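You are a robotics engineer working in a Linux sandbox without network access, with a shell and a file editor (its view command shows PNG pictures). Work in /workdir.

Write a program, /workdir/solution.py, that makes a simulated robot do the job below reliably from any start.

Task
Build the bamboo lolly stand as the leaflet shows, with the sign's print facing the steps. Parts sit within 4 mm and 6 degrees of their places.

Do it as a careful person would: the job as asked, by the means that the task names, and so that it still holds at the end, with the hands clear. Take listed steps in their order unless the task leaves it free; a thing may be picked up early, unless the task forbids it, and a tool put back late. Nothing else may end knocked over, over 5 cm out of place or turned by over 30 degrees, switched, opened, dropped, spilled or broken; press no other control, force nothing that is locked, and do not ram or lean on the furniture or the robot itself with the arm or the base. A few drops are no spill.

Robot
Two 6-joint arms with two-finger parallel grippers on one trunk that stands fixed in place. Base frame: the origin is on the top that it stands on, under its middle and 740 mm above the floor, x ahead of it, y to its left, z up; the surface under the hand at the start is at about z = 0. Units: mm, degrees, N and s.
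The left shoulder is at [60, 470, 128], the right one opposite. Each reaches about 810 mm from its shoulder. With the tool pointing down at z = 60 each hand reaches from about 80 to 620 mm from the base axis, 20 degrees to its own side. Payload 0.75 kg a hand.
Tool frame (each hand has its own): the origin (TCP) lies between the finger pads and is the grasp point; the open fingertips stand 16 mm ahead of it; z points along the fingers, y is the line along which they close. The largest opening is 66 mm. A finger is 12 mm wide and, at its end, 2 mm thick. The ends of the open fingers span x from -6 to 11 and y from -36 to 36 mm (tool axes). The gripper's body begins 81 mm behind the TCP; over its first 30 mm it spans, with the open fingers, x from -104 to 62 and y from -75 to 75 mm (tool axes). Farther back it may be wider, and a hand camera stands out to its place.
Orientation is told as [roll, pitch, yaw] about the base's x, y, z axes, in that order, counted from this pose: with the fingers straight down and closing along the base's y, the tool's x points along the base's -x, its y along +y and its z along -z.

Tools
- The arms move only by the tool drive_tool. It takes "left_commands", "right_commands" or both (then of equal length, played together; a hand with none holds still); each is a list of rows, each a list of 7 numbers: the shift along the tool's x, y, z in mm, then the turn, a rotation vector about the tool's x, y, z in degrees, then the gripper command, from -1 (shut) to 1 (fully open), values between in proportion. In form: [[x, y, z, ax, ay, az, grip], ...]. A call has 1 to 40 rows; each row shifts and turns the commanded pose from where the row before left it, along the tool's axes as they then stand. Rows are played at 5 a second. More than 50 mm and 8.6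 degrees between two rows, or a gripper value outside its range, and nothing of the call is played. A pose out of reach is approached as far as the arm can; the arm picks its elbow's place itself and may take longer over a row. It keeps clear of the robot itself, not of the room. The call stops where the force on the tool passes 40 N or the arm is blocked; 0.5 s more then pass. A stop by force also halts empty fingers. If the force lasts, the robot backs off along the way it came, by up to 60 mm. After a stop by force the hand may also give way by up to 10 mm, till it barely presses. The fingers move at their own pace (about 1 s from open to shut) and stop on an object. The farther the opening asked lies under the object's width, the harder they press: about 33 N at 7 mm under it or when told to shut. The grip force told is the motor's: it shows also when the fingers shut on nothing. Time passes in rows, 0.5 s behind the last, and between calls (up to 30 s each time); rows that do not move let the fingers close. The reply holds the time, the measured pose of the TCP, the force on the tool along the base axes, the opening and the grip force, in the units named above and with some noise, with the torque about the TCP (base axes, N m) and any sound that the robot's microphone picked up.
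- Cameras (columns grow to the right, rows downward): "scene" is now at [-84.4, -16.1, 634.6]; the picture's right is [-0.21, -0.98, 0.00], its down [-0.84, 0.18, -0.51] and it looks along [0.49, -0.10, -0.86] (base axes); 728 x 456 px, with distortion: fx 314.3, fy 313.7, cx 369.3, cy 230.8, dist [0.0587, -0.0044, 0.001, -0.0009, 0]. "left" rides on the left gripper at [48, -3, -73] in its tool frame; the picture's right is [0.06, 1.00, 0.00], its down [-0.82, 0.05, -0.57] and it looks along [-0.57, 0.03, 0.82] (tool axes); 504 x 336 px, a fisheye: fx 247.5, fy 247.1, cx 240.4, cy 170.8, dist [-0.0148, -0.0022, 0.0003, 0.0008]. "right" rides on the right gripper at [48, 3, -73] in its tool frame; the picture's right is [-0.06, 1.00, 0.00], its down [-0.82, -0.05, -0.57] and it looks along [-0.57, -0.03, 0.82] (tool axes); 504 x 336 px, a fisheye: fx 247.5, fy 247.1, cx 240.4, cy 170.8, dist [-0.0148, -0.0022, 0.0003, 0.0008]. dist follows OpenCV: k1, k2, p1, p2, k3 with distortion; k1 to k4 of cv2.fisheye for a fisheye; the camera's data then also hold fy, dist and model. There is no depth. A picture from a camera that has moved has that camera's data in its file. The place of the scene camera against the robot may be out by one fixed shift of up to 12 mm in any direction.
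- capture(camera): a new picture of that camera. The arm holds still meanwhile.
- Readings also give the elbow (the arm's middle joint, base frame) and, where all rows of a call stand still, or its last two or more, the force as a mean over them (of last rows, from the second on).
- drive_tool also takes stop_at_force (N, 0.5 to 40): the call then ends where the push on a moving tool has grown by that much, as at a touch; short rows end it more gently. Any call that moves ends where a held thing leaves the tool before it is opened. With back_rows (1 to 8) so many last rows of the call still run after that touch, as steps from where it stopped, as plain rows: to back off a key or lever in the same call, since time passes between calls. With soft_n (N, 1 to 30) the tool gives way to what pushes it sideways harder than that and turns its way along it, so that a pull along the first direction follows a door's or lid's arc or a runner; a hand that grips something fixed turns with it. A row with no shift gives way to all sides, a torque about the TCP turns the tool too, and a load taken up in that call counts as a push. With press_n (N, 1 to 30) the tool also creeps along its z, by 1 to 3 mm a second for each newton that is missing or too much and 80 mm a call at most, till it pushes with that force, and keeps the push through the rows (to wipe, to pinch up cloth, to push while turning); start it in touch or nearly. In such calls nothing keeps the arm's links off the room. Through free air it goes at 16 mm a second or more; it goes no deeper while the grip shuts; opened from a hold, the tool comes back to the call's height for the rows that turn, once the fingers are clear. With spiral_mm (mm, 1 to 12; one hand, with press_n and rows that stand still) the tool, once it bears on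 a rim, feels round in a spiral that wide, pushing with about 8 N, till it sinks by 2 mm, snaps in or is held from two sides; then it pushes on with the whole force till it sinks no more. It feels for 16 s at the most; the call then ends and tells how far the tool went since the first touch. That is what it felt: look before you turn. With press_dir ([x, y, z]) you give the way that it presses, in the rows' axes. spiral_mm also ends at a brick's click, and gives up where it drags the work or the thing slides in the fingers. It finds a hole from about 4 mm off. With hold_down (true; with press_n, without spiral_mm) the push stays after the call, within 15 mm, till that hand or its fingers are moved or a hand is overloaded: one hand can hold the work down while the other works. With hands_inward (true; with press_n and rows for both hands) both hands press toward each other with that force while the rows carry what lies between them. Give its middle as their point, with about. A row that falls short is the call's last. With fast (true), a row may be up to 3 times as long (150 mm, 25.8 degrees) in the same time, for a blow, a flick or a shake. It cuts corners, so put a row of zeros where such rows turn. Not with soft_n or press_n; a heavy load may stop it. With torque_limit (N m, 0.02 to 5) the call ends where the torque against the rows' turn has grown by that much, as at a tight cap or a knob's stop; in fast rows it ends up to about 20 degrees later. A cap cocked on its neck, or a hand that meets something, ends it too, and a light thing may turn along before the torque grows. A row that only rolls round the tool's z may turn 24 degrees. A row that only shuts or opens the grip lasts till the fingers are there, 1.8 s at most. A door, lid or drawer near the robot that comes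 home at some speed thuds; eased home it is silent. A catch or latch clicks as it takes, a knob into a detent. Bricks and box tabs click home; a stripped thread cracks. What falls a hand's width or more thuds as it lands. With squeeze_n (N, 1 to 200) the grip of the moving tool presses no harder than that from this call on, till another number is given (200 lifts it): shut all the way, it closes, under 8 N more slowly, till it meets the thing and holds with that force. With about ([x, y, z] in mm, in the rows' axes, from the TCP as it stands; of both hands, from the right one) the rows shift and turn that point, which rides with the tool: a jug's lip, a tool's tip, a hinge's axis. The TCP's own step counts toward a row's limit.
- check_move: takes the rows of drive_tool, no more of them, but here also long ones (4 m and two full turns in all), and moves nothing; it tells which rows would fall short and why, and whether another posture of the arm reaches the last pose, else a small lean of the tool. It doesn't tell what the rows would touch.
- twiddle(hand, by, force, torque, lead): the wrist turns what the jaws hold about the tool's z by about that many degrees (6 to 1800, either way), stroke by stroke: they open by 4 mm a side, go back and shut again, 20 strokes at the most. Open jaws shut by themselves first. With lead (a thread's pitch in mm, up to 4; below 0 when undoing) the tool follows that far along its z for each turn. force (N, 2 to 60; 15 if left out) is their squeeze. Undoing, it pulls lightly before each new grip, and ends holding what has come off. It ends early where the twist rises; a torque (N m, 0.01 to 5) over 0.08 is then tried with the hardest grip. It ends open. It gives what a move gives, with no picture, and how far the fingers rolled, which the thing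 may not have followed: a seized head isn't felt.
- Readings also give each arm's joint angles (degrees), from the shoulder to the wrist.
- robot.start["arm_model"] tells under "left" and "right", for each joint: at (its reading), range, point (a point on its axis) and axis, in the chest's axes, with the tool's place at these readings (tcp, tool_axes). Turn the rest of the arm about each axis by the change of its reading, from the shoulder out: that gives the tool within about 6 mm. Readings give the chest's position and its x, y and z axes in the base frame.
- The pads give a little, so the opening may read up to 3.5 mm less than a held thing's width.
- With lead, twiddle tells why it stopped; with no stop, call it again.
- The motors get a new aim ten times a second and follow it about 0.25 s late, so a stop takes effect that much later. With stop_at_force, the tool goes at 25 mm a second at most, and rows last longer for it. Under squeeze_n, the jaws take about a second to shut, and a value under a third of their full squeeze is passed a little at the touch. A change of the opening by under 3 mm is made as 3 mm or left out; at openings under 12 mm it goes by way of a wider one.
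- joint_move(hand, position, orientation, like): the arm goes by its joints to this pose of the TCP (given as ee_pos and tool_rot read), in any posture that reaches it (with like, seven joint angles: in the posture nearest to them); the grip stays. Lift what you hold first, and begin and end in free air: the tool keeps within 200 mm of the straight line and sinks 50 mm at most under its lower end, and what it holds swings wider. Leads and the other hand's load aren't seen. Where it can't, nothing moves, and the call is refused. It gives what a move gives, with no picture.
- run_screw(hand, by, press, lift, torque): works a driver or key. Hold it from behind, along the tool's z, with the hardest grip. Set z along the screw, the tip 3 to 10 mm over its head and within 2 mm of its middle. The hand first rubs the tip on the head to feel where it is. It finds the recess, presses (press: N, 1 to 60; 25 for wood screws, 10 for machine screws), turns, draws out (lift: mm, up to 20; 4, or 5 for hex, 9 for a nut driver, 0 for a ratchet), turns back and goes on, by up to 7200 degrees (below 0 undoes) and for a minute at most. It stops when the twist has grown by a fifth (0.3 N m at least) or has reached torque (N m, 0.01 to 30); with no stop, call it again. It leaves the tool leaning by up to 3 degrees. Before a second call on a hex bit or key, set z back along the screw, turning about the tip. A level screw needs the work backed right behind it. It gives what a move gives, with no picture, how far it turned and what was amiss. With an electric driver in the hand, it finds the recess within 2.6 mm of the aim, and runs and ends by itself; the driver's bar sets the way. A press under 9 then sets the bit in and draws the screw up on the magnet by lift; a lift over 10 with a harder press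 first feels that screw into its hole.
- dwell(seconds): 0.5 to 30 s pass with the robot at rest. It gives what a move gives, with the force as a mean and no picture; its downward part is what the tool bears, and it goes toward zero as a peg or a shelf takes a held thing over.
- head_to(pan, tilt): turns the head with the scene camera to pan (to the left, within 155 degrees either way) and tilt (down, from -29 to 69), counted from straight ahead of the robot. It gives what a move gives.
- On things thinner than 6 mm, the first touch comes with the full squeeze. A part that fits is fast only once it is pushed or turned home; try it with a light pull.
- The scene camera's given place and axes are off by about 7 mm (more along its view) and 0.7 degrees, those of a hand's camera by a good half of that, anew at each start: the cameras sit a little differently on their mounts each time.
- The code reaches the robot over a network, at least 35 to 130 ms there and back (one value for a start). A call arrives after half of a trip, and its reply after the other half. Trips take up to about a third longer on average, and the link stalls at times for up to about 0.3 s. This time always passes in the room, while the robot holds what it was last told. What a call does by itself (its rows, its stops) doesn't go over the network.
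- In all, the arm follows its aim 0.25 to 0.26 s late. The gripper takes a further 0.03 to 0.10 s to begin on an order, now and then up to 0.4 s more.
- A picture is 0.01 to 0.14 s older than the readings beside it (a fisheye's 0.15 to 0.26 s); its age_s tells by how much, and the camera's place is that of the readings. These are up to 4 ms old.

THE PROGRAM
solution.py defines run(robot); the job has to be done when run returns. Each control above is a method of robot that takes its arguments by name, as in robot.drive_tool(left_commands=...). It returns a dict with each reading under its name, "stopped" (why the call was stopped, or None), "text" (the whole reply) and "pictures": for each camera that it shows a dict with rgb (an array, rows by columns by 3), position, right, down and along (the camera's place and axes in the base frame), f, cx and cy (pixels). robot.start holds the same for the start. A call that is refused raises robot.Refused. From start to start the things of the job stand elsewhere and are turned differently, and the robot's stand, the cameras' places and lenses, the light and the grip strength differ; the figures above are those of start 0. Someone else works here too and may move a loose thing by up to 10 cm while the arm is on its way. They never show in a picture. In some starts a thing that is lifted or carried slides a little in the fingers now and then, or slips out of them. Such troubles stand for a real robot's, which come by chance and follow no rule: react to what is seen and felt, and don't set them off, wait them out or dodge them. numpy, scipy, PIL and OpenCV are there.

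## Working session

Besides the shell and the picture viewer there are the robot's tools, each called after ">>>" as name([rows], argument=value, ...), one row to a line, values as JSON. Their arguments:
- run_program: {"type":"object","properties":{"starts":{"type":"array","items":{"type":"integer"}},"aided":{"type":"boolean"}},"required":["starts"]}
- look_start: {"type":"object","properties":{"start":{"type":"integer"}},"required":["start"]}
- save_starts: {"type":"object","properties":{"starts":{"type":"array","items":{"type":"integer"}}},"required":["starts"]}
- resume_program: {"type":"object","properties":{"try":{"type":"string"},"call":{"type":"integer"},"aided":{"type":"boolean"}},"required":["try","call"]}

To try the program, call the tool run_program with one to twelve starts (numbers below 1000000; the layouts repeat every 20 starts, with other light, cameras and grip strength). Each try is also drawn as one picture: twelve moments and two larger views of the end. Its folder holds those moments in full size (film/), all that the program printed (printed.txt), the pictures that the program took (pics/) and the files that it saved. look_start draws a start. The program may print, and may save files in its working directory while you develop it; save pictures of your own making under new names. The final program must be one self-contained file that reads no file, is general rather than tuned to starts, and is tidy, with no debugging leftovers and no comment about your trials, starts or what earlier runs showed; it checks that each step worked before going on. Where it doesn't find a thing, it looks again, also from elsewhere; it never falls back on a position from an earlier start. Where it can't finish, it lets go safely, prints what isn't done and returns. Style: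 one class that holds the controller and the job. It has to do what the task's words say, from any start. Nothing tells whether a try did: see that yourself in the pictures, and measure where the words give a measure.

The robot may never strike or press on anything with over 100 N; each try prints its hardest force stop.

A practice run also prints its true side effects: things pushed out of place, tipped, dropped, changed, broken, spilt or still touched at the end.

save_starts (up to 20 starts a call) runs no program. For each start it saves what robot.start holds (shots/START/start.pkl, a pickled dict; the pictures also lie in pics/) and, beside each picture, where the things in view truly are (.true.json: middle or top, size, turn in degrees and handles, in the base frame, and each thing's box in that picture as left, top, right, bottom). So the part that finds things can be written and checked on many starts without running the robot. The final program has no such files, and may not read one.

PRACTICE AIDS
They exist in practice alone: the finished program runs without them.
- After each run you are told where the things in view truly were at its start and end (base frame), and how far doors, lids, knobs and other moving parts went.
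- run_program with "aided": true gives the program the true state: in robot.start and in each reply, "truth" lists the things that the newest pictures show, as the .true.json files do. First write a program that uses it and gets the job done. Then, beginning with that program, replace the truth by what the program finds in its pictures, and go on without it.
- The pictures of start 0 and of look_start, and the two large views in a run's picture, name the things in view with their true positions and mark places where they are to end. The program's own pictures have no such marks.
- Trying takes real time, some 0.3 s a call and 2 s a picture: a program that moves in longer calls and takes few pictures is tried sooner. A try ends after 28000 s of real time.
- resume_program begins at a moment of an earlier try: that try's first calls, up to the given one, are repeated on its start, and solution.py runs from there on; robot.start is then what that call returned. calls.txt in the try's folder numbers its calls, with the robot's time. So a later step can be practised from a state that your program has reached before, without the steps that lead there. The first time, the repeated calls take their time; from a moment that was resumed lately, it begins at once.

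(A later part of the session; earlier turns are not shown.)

>>> run_program(starts=[9,12,15,18], aided=true)

```text
start 9: the program ran to its end; ended at 1005 s after 645 calls; force stops 0; side effects: none; picture: runs/027_start9/film.png
truly, at the start (base frame, mm): lolly stand base middle [311.0, -4.0, 12.0], turned -93.0 degrees; stepped side middle [314.0, 353.0, 57.0], turned -91.0 degrees; bamboo pole middle [421.0, 351.0, 80.0], turned -91.0 degrees; stepped side middle [313.0, 253.0, 57.0], turned -91.0 degrees; bamboo pole middle [420.0, 251.0, 80.0], turned -91.0 degrees; slotted rail middle [269.0, -305.0, 23.0], turned -85.0 degrees; slotted rail middle [331.0, -299.0, 23.0], turned -85.0 degrees; slotted rail middle [393.0, -294.0, 23.0], turned -85.0 degrees; price sign middle [451.0, -288.0, 48.0], turned -85.0 degrees; rail board middle [357.0, -297.0, 12.0], turned -85.0 degrees; pole board middle [349.0, 302.0, 8.0], turned -91.0 degrees; lolly stand leaflet middle [597.0, -30.0, 133.0], turned -90.0 degrees
truly, at the end (base frame, mm): lolly stand base middle [311.0, -4.0, 12.0], turned -93.0 degrees; stepped side middle [297.0, 82.0, 60.0], turned -93.0 degrees; bamboo pole middle [381.0, 93.0, 83.0], turned -90.0 degrees; stepped side middle [289.0, -88.0, 60.0], turned -93.0 degrees; bamboo pole middle [371.0, -107.0, 83.0], turned 104.0 degrees; slotted rail middle [256.0, -1.0, 53.0], turned -93.0 degrees; slotted rail middle [294.0, -3.0, 78.0], turned -93.0 degrees; slotted rail middle [331.0, -5.0, 103.0], turned -93.0 degrees; price sign middle [376.0, -6.0, 182.0], turned -93.0 degrees; pole board middle [349.0, 302.0, 8.0], turned -91.0 degrees; rail board middle [357.0, -297.0, 12.0], turned -85.0 degrees
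The stand is built.
calls 645 shots 304 clock 1005 real 1688 cpu 149

start 12: the program ran to its end; ended at 1106 s after 695 calls; force stops 0; side effects: none; picture: runs/027_start12/film.png
truly, at the start (base frame, mm): lolly stand base middle [320.0, 58.0, 12.0], turned 18.0 degrees; stepped side middle [309.0, 387.0, 57.0], turned -89.0 degrees; bamboo pole middle [416.0, 389.0, 80.0], turned -89.0 degrees; stepped side middle [310.0, 287.0, 57.0], turned -89.0 degrees; bamboo pole middle [417.0, 289.0, 80.0], turned -89.0 degrees; slotted rail middle [270.0, -259.0, 23.0], turned -87.0 degrees; slotted rail middle [332.0, -257.0, 23.0], turned -87.0 degrees; slotted rail middle [394.0, -254.0, 23.0], turned -87.0 degrees; price sign middle [453.0, -251.0, 48.0], turned -87.0 degrees; rail board middle [358.0, -255.0, 12.0], turned -87.0 degrees; pole board middle [345.0, 338.0, 8.0], turned -89.0 degrees; lolly stand leaflet middle [627.0, 65.0, 133.0], turned -90.0 degrees
truly, at the end (base frame, mm): lolly stand base middle [320.0, 57.0, 12.0], turned 19.0 degrees; stepped side middle [245.0, 13.0, 60.0], turned 18.0 degrees; bamboo pole middle [204.0, 86.0, 83.0], turned -137.0 degrees; stepped side middle [406.0, 67.0, 60.0], turned 19.0 degrees; bamboo pole middle [394.0, 150.0, 83.0], turned -75.0 degrees; slotted rail middle [338.0, 4.0, 53.0], turned -161.0 degrees; slotted rail middle [326.0, 40.0, 78.0], turned 18.0 degrees; slotted rail middle [314.0, 76.0, 103.0], turned 18.0 degrees; price sign middle [300.0, 118.0, 182.0], turned 18.0 degrees; pole board middle [344.0, 338.0, 8.0], turned -89.0 degrees; rail board middle [360.0, -255.0, 12.0], turned -87.0 degrees
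The stand is built.
calls 695 shots 327 clock 1105 real 1758 cpu 170

start 15: the program ran to its end; ended at 1285 s after 807 calls; force stops 0; side effects: none; picture: runs/027_start15/film.png
truly, at the start (base frame, mm): lolly stand base middle [335.0, -48.0, 12.0], turned -99.0 degrees; stepped side middle [315.0, 295.0, 57.0], turned -90.0 degrees; bamboo pole middle [422.0, 295.0, 80.0], turned -90.0 degrees; stepped side middle [315.0, 195.0, 57.0], turned -90.0 degrees; bamboo pole middle [422.0, 195.0, 80.0], turned -90.0 degrees; slotted rail middle [274.0, -384.0, 23.0], turned -84.0 degrees; slotted rail middle [335.0, -378.0, 23.0], turned -84.0 degrees; slotted rail middle [397.0, -372.0, 23.0], turned -84.0 degrees; price sign middle [456.0, -366.0, 48.0], turned -84.0 degrees; pole board middle [350.0, 245.0, 8.0], turned -90.0 degrees; rail board middle [361.0, -375.0, 12.0], turned -84.0 degrees; lolly stand leaflet middle [603.0, 3.0, 133.0], turned -97.0 degrees
truly, at the end (base frame, mm): lolly stand base middle [335.0, -48.0, 12.0], turned -99.0 degrees; stepped side middle [330.0, 38.0, 60.0], turned -99.0 degrees; bamboo pole middle [414.0, 41.0, 83.0], turned -88.0 degrees; stepped side middle [303.0, -129.0, 60.0], turned -99.0 degrees; bamboo pole middle [382.0, -157.0, 83.0], turned 102.0 degrees; slotted rail middle [280.0, -40.0, 53.0], turned 81.0 degrees; slotted rail middle [317.0, -45.0, 78.0], turned -99.0 degrees; slotted rail middle [354.0, -51.0, 103.0], turned -99.0 degrees; price sign middle [397.0, -59.0, 182.0], turned -99.0 degrees; rail board middle [359.0, -376.0, 12.0], turned -84.0 degrees; pole board middle [350.0, 246.0, 8.0], turned -90.0 degrees
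The stand is built.
calls 807 shots 390 clock 1284 real 2090 cpu 194

start 18: the program ran to its end; ended at 1129 s after 723 calls; force stops 0; side effects: none; picture: runs/027_start18/film.png
truly, at the start (base frame, mm): lolly stand base middle [296.0, -50.0, 12.0], turned -56.0 degrees; stepped side middle [315.0, 295.0, 57.0], turned -90.0 degrees; bamboo pole middle [422.0, 295.0, 80.0], turned -90.0 degrees; stepped side middle [315.0, 195.0, 57.0], turned -90.0 degrees; bamboo pole middle [422.0, 195.0, 80.0], turned -90.0 degrees; slotted rail middle [276.0, -355.0, 23.0], turned -93.0 degrees; slotted rail middle [338.0, -357.0, 23.0], turned -93.0 degrees; slotted rail middle [400.0, -360.0, 23.0], turned -93.0 degrees; price sign middle [459.0, -363.0, 48.0], turned -93.0 degrees; rail board middle [364.0, -358.0, 12.0], turned -93.0 degrees; pole board middle [350.0, 245.0, 8.0], turned -90.0 degrees; lolly stand leaflet middle [621.0, -69.0, 133.0], turned -91.0 degrees
truly, at the end (base frame, mm): lolly stand base middle [296.0, -50.0, 12.0], turned -56.0 degrees; stepped side middle [234.0, 10.0, 60.0], turned -56.0 degrees; bamboo pole middle [293.0, 69.0, 83.0], turned 178.0 degrees; stepped side middle [329.0, -130.0, 60.0], turned -56.0 degrees; bamboo pole middle [406.0, -97.0, 83.0], turned 144.0 degrees; slotted rail middle [250.0, -81.0, 53.0], turned -56.0 degrees; slotted rail middle [280.0, -60.0, 78.0], turned -56.0 degrees; slotted rail middle [312.0, -39.0, 103.0], turned -56.0 degrees; price sign middle [350.0, -13.0, 182.0], turned -56.0 degrees; rail board middle [364.0, -358.0, 12.0], turned -93.0 degrees; pole board middle [350.0, 245.0, 8.0], turned -90.0 degrees
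The stand is built.
calls 723 shots 343 clock 1129 real 1854 cpu 181
```

```bash
cd /workdir && cat build.sh && ./build.sh final && wc -l solution.py && python3 -c "import ast;ast.parse(open('solution.py').read())" && grep -n -i -E "open\(|truth|debug|trial|start [0-9]|run [0-9]|pickle|imwrite|np\.save|TODO" solution.py
```

```text
#!/bin/bash
cd /workdir; cat src/*.py > final.py
if [ "$1" = final ]; then cp final.py solution.py; else
(cat final.py; echo "TRACED='hunt pick pass_over put_in set_down withdraw work'.split()"; cat dev/wrap.py; [ -n "$1" ] && cat $1) > solution.py; fi
python3 -m py_compile solution.py && wc -l final.py
1703 final.py
1703 solution.py
```

```bash
cd /workdir && sed -n 1,420p solution.py
```

```text
"""Builds the bamboo lolly stand: sides, rails, poles and sign go onto the base in the leaflet's order.

Models of the things are fitted to the edges in the pictures of all three cameras. One Kalman filter
holds the places of the things and the errors of the arms and the cameras. Each part is picked up,
passed to the other hand if need be, and put in while the free hand watches.

Lengths are in mm, angles in radians, poses are 4 x 4 matrices.
"""
from itertools import islice
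from types import SimpleNamespace as Record

import cv2
import numpy as np
from scipy.linalg import block_diag
from scipy.ndimage import gaussian_filter1d
from scipy.spatial.transform import Rotation

DEG = np.pi / 180
X, Y, Z = range(3)

# Materials. The first five have a colour: log(r / g), log(b / g) and log brightness, against the table's.
TABLE, WOOD, BLUE, CANE, DARK, HOLE, ROBOT, PAPER, ROOM = range(9)
COLOUR = np.array([[0, 0, 0], [.45, -.22, -.55], [-.33, .1, -.6], [.17, -.7, -.1], [.03, -.05, -1.6]])
COLOUR_SPREAD = np.array([[.05, .06, .35], [.16, .12, .45], [.12, .1, .5], [.09, .3, .5], [.07, .09, .4]])

# The stand.
BASE_TOP = 24
SIDE_X, SIDE_Y, SIDE_FLOOR = 85, -18.4, 8
STEP_LENGTH, STEP_HEIGHTS, TENON = 37.63, (40, 65, 90), 13.5
POLE_X, POLE_Y, POLE_FLOOR, POLE_LENGTH = 100, 64, 8, 150
SIGN_HEIGHT, PEG = 59, 13


def shift(x=0., y=0., z=0.):
    pose = np.eye(4)
    pose[:3, 3] = x, y, z
    return pose


def turn(axis, angle):
    pose = np.eye(4)
    i, j = (axis + 1) % 3, (axis + 2) % 3
    pose[i, i] = pose[j, j] = np.cos(angle)
    pose[j, i] = np.sin(angle)
    pose[i, j] = -pose[j, i]
    return pose


def inverse(pose):
    back = np.eye(4)
    back[:3, :3] = pose[:3, :3].T
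    back[:3, 3] = -pose[:3, 3] @ pose[:3, :3]
    return back


def motion(vector):
    """The pose of a shift followed by a rotation vector."""
    pose = shift(*vector[:3])
    pose[:3, :3] = cv2.Rodrigues(np.array(vector[3:], float))[0]
    return pose


def vector_of(pose):
    return np.r_[pose[:3, 3], Rotation.from_matrix(pose[:3, :3]).as_rotvec()]


def carry(pose, points):
    return points @ pose[:3, :3].T + pose[:3, 3]


def adjoint(pose):
    """Turns a small motion in the pose's own axes into one about the world's origin."""
    x, y, z = pose[:3, 3]
    result = np.zeros((6, 6))
    result[:3, :3] = result[3:, 3:] = pose[:3, :3]
    result[:3, 3:] = np.array([[0, -z, y], [z, 0, -x], [-y, x, 0]]) @ pose[:3, :3]
    return result


def unit(vectors):
    return vectors / (np.linalg.norm(vectors, axis=-1, keepdims=True) + 1e-12)


def spread(across, up, tilt, yaw):
    """Standard deviations of a pose, from mm and degrees."""
    return np.array([across, across, up, tilt * DEG, tilt * DEG, yaw * DEG])


HALF_TURN, QUARTER_TURN = turn(Z, np.pi), turn(Z, np.pi / 2)
PLAY = spread(.7, .7, .2, .2)  # what no calibration explains of a hand's pose
CREEP = np.array([3, .5, 3, .5 * DEG, 4 * DEG, .5 * DEG])  # how a part may shift in the fingers, in the tool's axes
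CRANK = np.arctan2(59.55, 300)  # the elbow's offset from the upper arm
RIM = np.cos(57 * DEG)  # the lenses show nothing farther from their axes
PRINT = -.75  # log(b / g) is lower on the sign's yellow print, and higher on its bare back
FITS = .45  # the share of its edges that a picture has to show of a thing
SAG, SAG_RATE = np.array([[0, -.3, 0, -.04, -.04, 0], [0, -.213, -.17, -.5, -.22, 0]]) * DEG  # the rates are per N m
FRICTION, FRICTION_RATE = np.array([[.08, .5, .05, .06, .1, .1], [0, .117, .15, 0, 0, 0]]) * DEG
GAZES = (0, 58), (14, 50), (-14, 50)  # the head's pan and tilt, in degrees
ROUNDS = 14  # how often the job is taken up again after trouble
OPEN = 66
LEANS = range(-60, 61, 15)  # of a hand on a part, in degrees
LIFT = 45  # how far a part is raised straight up when it is taken
STAND_OFF = 55  # how far a hand stays back from a grasp before and after it


def rectangle(x0, x1, y0, y1, radius=0):
    corners = np.array([[x1 - radius, y1 - radius], [x0 + radius, y1 - radius],
                        [x0 + radius, y0 + radius], [x1 - radius, y0 + radius]], float)
    if not radius:
        return corners
    angles = (90 * np.arange(4)[:, None] + np.linspace(0, 90, 4)) * DEG
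    return (corners[:, None] + radius * np.dstack([np.cos(angles), np.sin(angles)])).reshape(-1, 2)


def oblong(x, y, length, width, radius=0):
    return rectangle(x - length / 2, x + length / 2, y - width / 2, y + width / 2, radius)


def circle(x, y, radius, count=20):
    angles = np.arange(count) * 2 * np.pi / count
    return np.c_[x + radius * np.cos(angles), y + radius * np.sin(angles)]


def prism(material, foot, z0, z1, head=None, pose=np.eye(4)):
    """A convex solid between two outlines. Each edge has its two ends and the normals of its two faces."""
    head = foot if head is None else head
    count = len(foot)
    low = carry(pose, np.c_[foot, np.full(count, z0)])
    high = carry(pose, np.c_[head, np.full(count, z1)])
    up = np.tile(pose[:3, 2], (count, 1))
    sides = unit(np.cross(np.roll(low, -1, 0) - low, high - low))
    normals = np.vstack([sides, up[:1], -up[:1]])
    planes = np.c_[normals, (normals * np.vstack([low, high[:1], low[:1]])).sum(1)]
    edges = [np.stack([high, np.roll(high, -1, 0), sides, up], 1)]
    if material != HOLE:
        edges += [np.stack([low, np.roll(low, -1, 0), sides, -up], 1),
                  np.stack([low, high, sides, np.roll(sides, 1, 0)], 1)]
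    corners = np.vstack([low, high])
    middle = (corners.min(0) + corners.max(0)) / 2
    solid = Record(material=material, planes=planes, edges=np.concatenate(edges), corners=corners,
                   middle=middle, radius=np.linalg.norm(corners - middle, axis=1).max())
    (x0, y0), (x1, y1) = foot.min(0), foot.max(0)
    solid.hull = solid if count == 4 else prism(material, rectangle(x0, x1, y0, y1), z0, z1, pose=pose)
    return solid


def opening(outline, z, pose=np.eye(4)):
    """A hole, as the dark patch that it makes in a face."""
    return prism(HOLE, outline, z - 1, z + .02, pose=pose)


def shape(*solids):
    """Solids that move as one, with the planes and points that serve to keep clear of them."""
    hulls = [solid.hull for solid in solids if solid.material != HOLE]
    points = np.vstack([np.linspace(a, b, int(np.linalg.norm(b - a) / 9) + 2)
                        for hull in hulls for a, b in hull.edges[:, :2]])
    points = np.unique(points.round(1), axis=0)
    middle = (points.min(0) + points.max(0)) / 2
    return Record(solids=solids, edges=np.concatenate([solid.edges for solid in solids]),
                  corners=np.vstack([hull.corners for hull in hulls]), planes=np.stack([hull.planes for hull in hulls]),
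                  points=points, middle=middle, radius=np.linalg.norm(points - middle, axis=1).max())


def either_way_up(height):
    """The two poses in which a thing of this height fills the same space."""
    return np.eye(4), shift(z=height) @ turn(X, np.pi)


def side_solids():
    for step, height in enumerate(STEP_HEIGHTS):
        y = (step - 1) * STEP_LENGTH
        tenon = oblong(0, y, 11.7, 11.7)
        yield prism(CANE, oblong(0, y, 11.7, STEP_LENGTH), 0, height - .2)
        yield prism(CANE, tenon, height - .3, height + 9.4)
        yield prism(CANE, tenon, height + 9.4, height + TENON - .2, oblong(0, y, 7, 7))


def rail_solids():
    yield prism(CANE, oblong(0, 0, 230, 32, 5), 0, 8.6)
    for face in either_way_up(8.6):
        yield from (opening(oblong(x, 0, 13.2, 13.2), 8.6, face) for x in (-SIDE_X, SIDE_X))
        yield from (opening(oblong(x, 0, 11.3, 3.1), 8.6, face) for x in (-52, 0, 52))


def box(material, x0, x1, y0, y1, z0, z1):
    return prism(material, rectangle(x0, x1, y0, y1), z0, z1)


LEAFLET_FACE = turn(X, 62 * DEG)
SHAPES = {
    'base': shape(prism(WOOD, oblong(0, 0, 260, 170, 8), 0, BASE_TOP),
                  *[opening(oblong(s * SIDE_X, SIDE_Y, 12.9, 114.15), BASE_TOP) for s in (-1, 1)],
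                  *[opening(circle(s * POLE_X, POLE_Y, 9.55), BASE_TOP) for s in (-1, 1)]),
    'pole board': shape(prism(BLUE, oblong(0, 0, 250, 220, 8), 0, 16)),
    'rail board': shape(box(BLUE, -130, 130, -115, 115, 0, 6.5), box(BLUE, -116.5, 116.5, 83, 107.5, 6, 24),
                        *[box(BLUE, x - 5, x + 5, -107, 59.8, 6, 18) for x in (-60, 60)]),
    'leaflet': shape(prism(PAPER, rectangle(-210, 210, 0, 300), -60, 0, pose=LEAFLET_FACE)),
    'side': shape(*side_solids()),
    'rail': shape(*rail_solids()),
    'pole': shape(prism(CANE, circle(0, 0, 8.9), 0, POLE_LENGTH),
                  *[opening(circle(0, 0, 5.2, 12), POLE_LENGTH, end) for end in either_way_up(POLE_LENGTH)]),
    'sign': shape(box(CANE, -115, 115, -5.8, 5.8, 0, SIGN_HEIGHT),
                  *[prism(CANE, circle(x, 0, 4, 12), -PEG, 0) for x in (-POLE_X, POLE_X)]),
    'fingertip': shape(prism(DARK, rectangle(-10.1, 15.2, 1.9, 12.9), -14, 16, rectangle(-1.2, 8.65, -.1, 1.9))),
    'finger': shape(prism(ROBOT, rectangle(-28, 31, 5, 30), -48, -14, rectangle(-12, 16, 1.9, 14.5)),
                    box(ROBOT, -27, 30, 5, 31, -79, -48)),
    'gripper': shape(box(ROBOT, -32, 32, -76, 76, -103, -79), box(ROBOT, 32, 62, -12, 12, -95, -72),
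                     box(ROBOT, -117, -35, -32, 32, -137, -96), box(ROBOT, -42, 32, -36, 36, -140, -100),
                     box(ROBOT, -50, 50, -50, 50, -225, -137)),
    'forearm': shape(box(ROBOT, -30, 325, -36, 36, -36, 36)),
    'upper arm': shape(box(ROBOT, -40, 90, -48, 48, 0, 330)),
    'arm foot': shape(prism(ROBOT, circle(0, 0, 105, 8), -128, -95), box(ROBOT, -62, 62, -62, 62, -95, 30)),
    'post': shape(prism(ROBOT, rectangle(-45, 45, -45, 45), 0, 420, rectangle(-150, -60, -45, 45))),
}

# Where the parts wait on their boards.
KIT = [('side', 'pole board', shift(x, -35.1, 5)) for x in (50, -50)] + \
      [('rail', 'rail board', shift(0, y, 18)) for y in (-88, -26, 36)] + \
      [('pole', 'pole board', shift(x, 72, 5)) for x in (50, -50)] + \
      [('sign', 'rail board', shift(0, 95.5, 24))]

# The leaflet's pictures and the white between them: middle, width and height.
LEAFLET_PICTURES = ((-148, 193, 44, 20), (-50, 180, 46, 16), (50, 190, 46, 36), (148, 180, 46, 22),
                    (-150, 40, 40, 20), (-20, 55, 56, 42), (126, 68, 120, 76))
LEAFLET_BLANKS = (-100, 143, 180, 8), (100, 135, 180, 20), (-95, 80, 14, 80), (47, 80, 8, 80), (0, 275, 380, 16)


def grasps(width, points, leans, pose=np.eye(4), cost=0., backs=(0,)):
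    """Grasps that come down the z of a pose and close along its y, leaning about it, with the hand either way round.

    Each point comes with a cost of its own. Backs tell how far the hand stays short of it, to spare what lies below.
    """
    return [Record(pose=shift(*point) @ pose @ turn(Y, lean * DEG) @ turn(X, np.pi) @ turn(Z, roll)
                   @ shift(-back / 4, 0, -back),
                   width=width, cost=cost + extra + (lean / 70) ** 2 + (back / 8) ** 2)
            for *point, extra in points for lean in leans for roll in (0, np.pi) for back in backs]


def flat_grasps(width, points, pose):
    """Grasps with the very fingertips, for a part that lies on one face or the other."""
    return [grasp for face in (0, np.pi)
            for grasp in grasps(width, points, LEANS[2:-2], pose @ turn(Y, face), cost=1, backs=(8, 11, 13))]


# For each kind of part: how deep it goes in, how far off it may be before that, the turns that leave it alike,
# the ways in which it may rest, and its grasps.
PARTS = {
    'side': Record(
        depth=BASE_TOP - SIDE_FLOOR, leeway=1.2, alike=[np.eye(4)],
        rests=[turn(Y, angle * DEG) for angle in (0, 90, -90)],
        grasps=grasps(11.7, [(0, 8, 52, 0), (0, 37, 70, .3), (0, -6, 52, .3), (0, 40, 52, .5)], LEANS, QUARTER_TURN)
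        + grasps(11.7, [(0, -30, 22, .2), (0, 36, 30, 0)], range(-105, 106, 30), QUARTER_TURN @ turn(Y, np.pi), 1)
        + flat_grasps(STEP_LENGTH, [(0, STEP_LENGTH, 83, 0)], turn(Y, np.pi / 2))
        + flat_grasps(53.3, [(0, -STEP_LENGTH, 26.6, 0)], turn(X, np.pi / 2) @ turn(Y, np.pi / 2))),
    'rail': Record(
        depth=TENON, leeway=1.5, rests=[np.eye(4), turn(X, np.pi / 2)],
        alike=[half @ over for half in (np.eye(4), HALF_TURN) for over in either_way_up(8.6)],
        grasps=grasps(32, [(x, 0, 4.3, (x / 40) ** 2) for x in (0, -25, 25, -50, 50, -103, 103)],
                      LEANS, cost=-.7, backs=(6.5, 10, 13.5))
        + grasps(8.6, [(x, -3, 4.3, abs(x) / 50) for x in (0, -50, 50)], LEANS[::2], turn(X, np.pi / 2), 1.5)),
    'pole': Record(
        depth=BASE_TOP - POLE_FLOOR, leeway=1.2, rests=[np.eye(4), turn(Y, np.pi / 2)],
        alike=[over @ turn(Z, angle * DEG) for over in either_way_up(POLE_LENGTH) for angle in range(0, 360, 20)],
        grasps=grasps(17.8, [(0, 0, 135, .4), (0, 0, 110, 0), (0, 0, 80, .1), (0, 0, 40, .6)],
                      range(15, 121, 15), backs=(0, 9.5))),
    'sign': Record(
        depth=PEG, leeway=1, alike=[np.eye(4)], rests=[turn(X, angle * DEG) for angle in (0, 90, -90, 180)],
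        grasps=grasps(11.6, [(x, 0, 40, (x / 45) ** 2) for x in (0, -30, 30, -60, 60)], LEANS)
        + grasps(11.6, [(x, 0, 20, abs(x) / 50) for x in (0, -50, 50)], LEANS[::2], turn(Y, np.pi), 1)
        + flat_grasps(SIGN_HEIGHT, [(x, 0, SIGN_HEIGHT / 2, abs(x) / 50) for x in (0, -45, 45)], turn(X, np.pi / 2))),
}


def project(lens, points):
    """Pixels of points in a camera's axes."""
    x, y, z = np.moveaxis(points, -1, 0)
    k = lens['dist']
    if lens['model'] == 'fisheye':
        radius = np.hypot(x, y) + 1e-9
        angle = np.arctan2(radius, z)
        a2 = np.minimum(angle ** 2, 2.5)
        scale = angle * (1 + a2 * (k[0] + a2 * (k[1] + a2 * (k[2] + a2 * k[3])))) / radius
        u, v = x * scale, y * scale
    else:
        x, y = x / np.maximum(z, 1), y / np.maximum(z, 1)
        r2 = np.minimum(x * x + y * y, 4)
        scale = 1 + r2 * (k[0] + r2 * (k[1] + r2 * k[4]))
        u = x * scale + 2 * k[2] * x * y + k[3] * (r2 + 2 * x * x)
        v = y * scale + k[2] * (r2 + 2 * y * y) + 2 * k[3] * x * y
    return np.stack([lens['f'] * u + lens['cx'], lens['fy'] * v + lens['cy']], -1)


def sight_lines(lens, pixels):
    """Unit directions of pixels in a camera's axes."""
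    flat = (pixels - [lens['cx'], lens['cy']]) / [lens['f'], lens['fy']]
    k = lens['dist']
    if lens['model'] != 'fisheye':
        flat = cv2.undistortPoints(flat[:, None], np.eye(3), np.array(k, float))[:, 0]
        return unit(np.c_[flat, np.ones(len(flat))])
    angle = seen = np.linalg.norm(flat, axis=1)
    for _ in range(4):
        a2 = np.minimum(angle ** 2, 2.5)
        angle = seen / (1 + a2 * (k[0] + a2 * (k[1] + a2 * (k[2] + a2 * k[3]))))
    return np.c_[unit(flat) * np.sin(angle)[:, None], np.cos(angle)]


def sample(image, pixels):
    """Values of an image of up to four channels at a two-dimensional array of pixels."""
    return cv2.remap(image, pixels.astype(np.float32), None, cv2.INTER_LINEAR)


def cast(bodies, camera, lines):
    """What sight lines meet first: distance, material, normal and the number of the body."""
    slope = lines @ camera[2, :3]
    distance = np.where(slope < -.01, -camera[2, 3] / np.minimum(slope, -.01), 1e5)
    ground = carry(camera, lines * distance[:, None])
    material = np.where((abs(ground[:, X] - 300) < 350) & (abs(ground[:, Y]) < 620), TABLE, ROOM)
    normal = np.tile([0, 0, 1.], (len(lines), 1))
    number = np.full(len(lines), -1)

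    def passing(ball, origin, directions):
        offset = ball.middle - origin
        room = offset @ offset - ball.radius ** 2
        return np.flatnonzero(directions @ offset > (np.sqrt(room) if room > 0 else -np.inf))

    for index, (kind, pose) in enumerate(bodies):
        local = inverse(pose) @ camera
        origin, directions = local[:3, 3], lines @ local[:3, :3].T
        near = passing(SHAPES[kind], origin, directions)
        for solid in SHAPES[kind].solids if len(near) else ():
            rays = near[passing(solid, origin, directions[near])]
            rate = directions[rays] @ solid.planes[:, :3].T + 1e-12
            meets = (solid.planes[:, 3] - solid.planes[:, :3] @ origin) / rate
            entries = np.where(rate < 0, meets, -1e9)
            entry = entries.max(1)
            hit = (entry < np.where(rate > 0, meets, 1e9).min(1)) & (entry > 0) & (entry < distance[rays])
            rays = rays[hit]
            distance[rays], material[rays], number[rays] = entry[hit], solid.material, index
            normal[rays] = solid.planes[entries[hit].argmax(1), :3] @ pose[:3, :3].T
    return distance, material, normal, number


def clearance(movers, obstacles, enough):
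    """The least gap between two lists of (kind, pose), as far as it is less than enough."""
    def gap(target, points):
        return (target.planes[..., :3] @ points.T - target.planes[..., 3:]).max(1).min()

    least = enough
    middles = np.array([middle_of(*obstacle) for obstacle in obstacles]).reshape(-1, 3)
    radii = np.array([SHAPES[kind].radius for kind, _ in obstacles])
    for kind, pose in movers:
        one = SHAPES[kind]
        distances = np.linalg.norm(middles - middle_of(kind, pose), axis=1)
        for index in np.flatnonzero(distances < radii + one.radius + least):
            other_kind, other_pose = obstacles[index]
            other, relative = SHAPES[other_kind], inverse(other_pose) @ pose
            own_foot = (kind, other_kind) == ('upper arm', 'arm foot')
            if not own_foot and gap(other, carry(relative, one.middle[None])) < one.radius + least:
                least = min(least, gap(other, carry(relative, one.points)),
                            gap(one, carry(inverse(relative), other.points)))
    return least


def lowest(bodies):
    return min(carry(pose, SHAPES[kind].corners)[:, Z].min() for kind, pose in bodies)


def middle_of(kind, pose):
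    return carry(pose, SHAPES[kind].middle)


def between(start, end, share):
    """A pose on the straight way from one pose to another."""
    return start @ motion(vector_of(inverse(start) @ end) * share)


def aimed(eye, target, roll):
    """The pose of a camera that looks at a point."""
    along = unit(target - eye)
    right = unit(np.cross(along, [0, 0, 1]))
    pose = shift(*eye)
    pose[:3, :3] = np.c_[right, np.cross(along, right), along]
    return pose @ turn(Z, roll)


def only(record, keep):
    """The chosen rows of a record of arrays."""
    return Record(**{name: rows[keep] for name, rows in vars(record).items()})


class StandBuilder:
    """The controller and the job."""

    def __init__(self, robot):
        self.robot = robot
        self.random = np.random.default_rng(0)
        self.error = np.zeros(0)
        self.covariance = np.zeros((0, 0))
        self.head = self.add_frame(None, np.eye(4), spread(9, 10, .8, .8))
        self.arms = [self.add_arm(name) for name in ('left', 'right')]
        self.gaze = None
        self.print_read = False
        self.setbacks = np.zeros((0, 4, 4))
        self.things = []
        self.carriers = {kind: self.add_thing(kind) for kind in ('base', 'pole board', 'rail board', 'leaflet')}
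        self.base = self.carriers['base']
        self.parts = [self.add_thing(kind, self.carriers[board], pose, spread(.5, .3, .3, .3))
                      for kind, board, pose in KIT]
        self.note(robot.start)

    # ---- What is known: a tree of frames, each with six errors in one Kalman filter ----

    def add_frame(self, parent, local, deviations, **more):
        count = len(self.error)
        self.error = np.r_[self.error, np.zeros(6)]
        self.covariance = block_diag(self.covariance, np.diag(np.square(deviations)))
        return Record(rows=slice(count, count + 6), parent=parent, local=local, **more)

    def add_arm(self, name):
        start = self.robot.start
```

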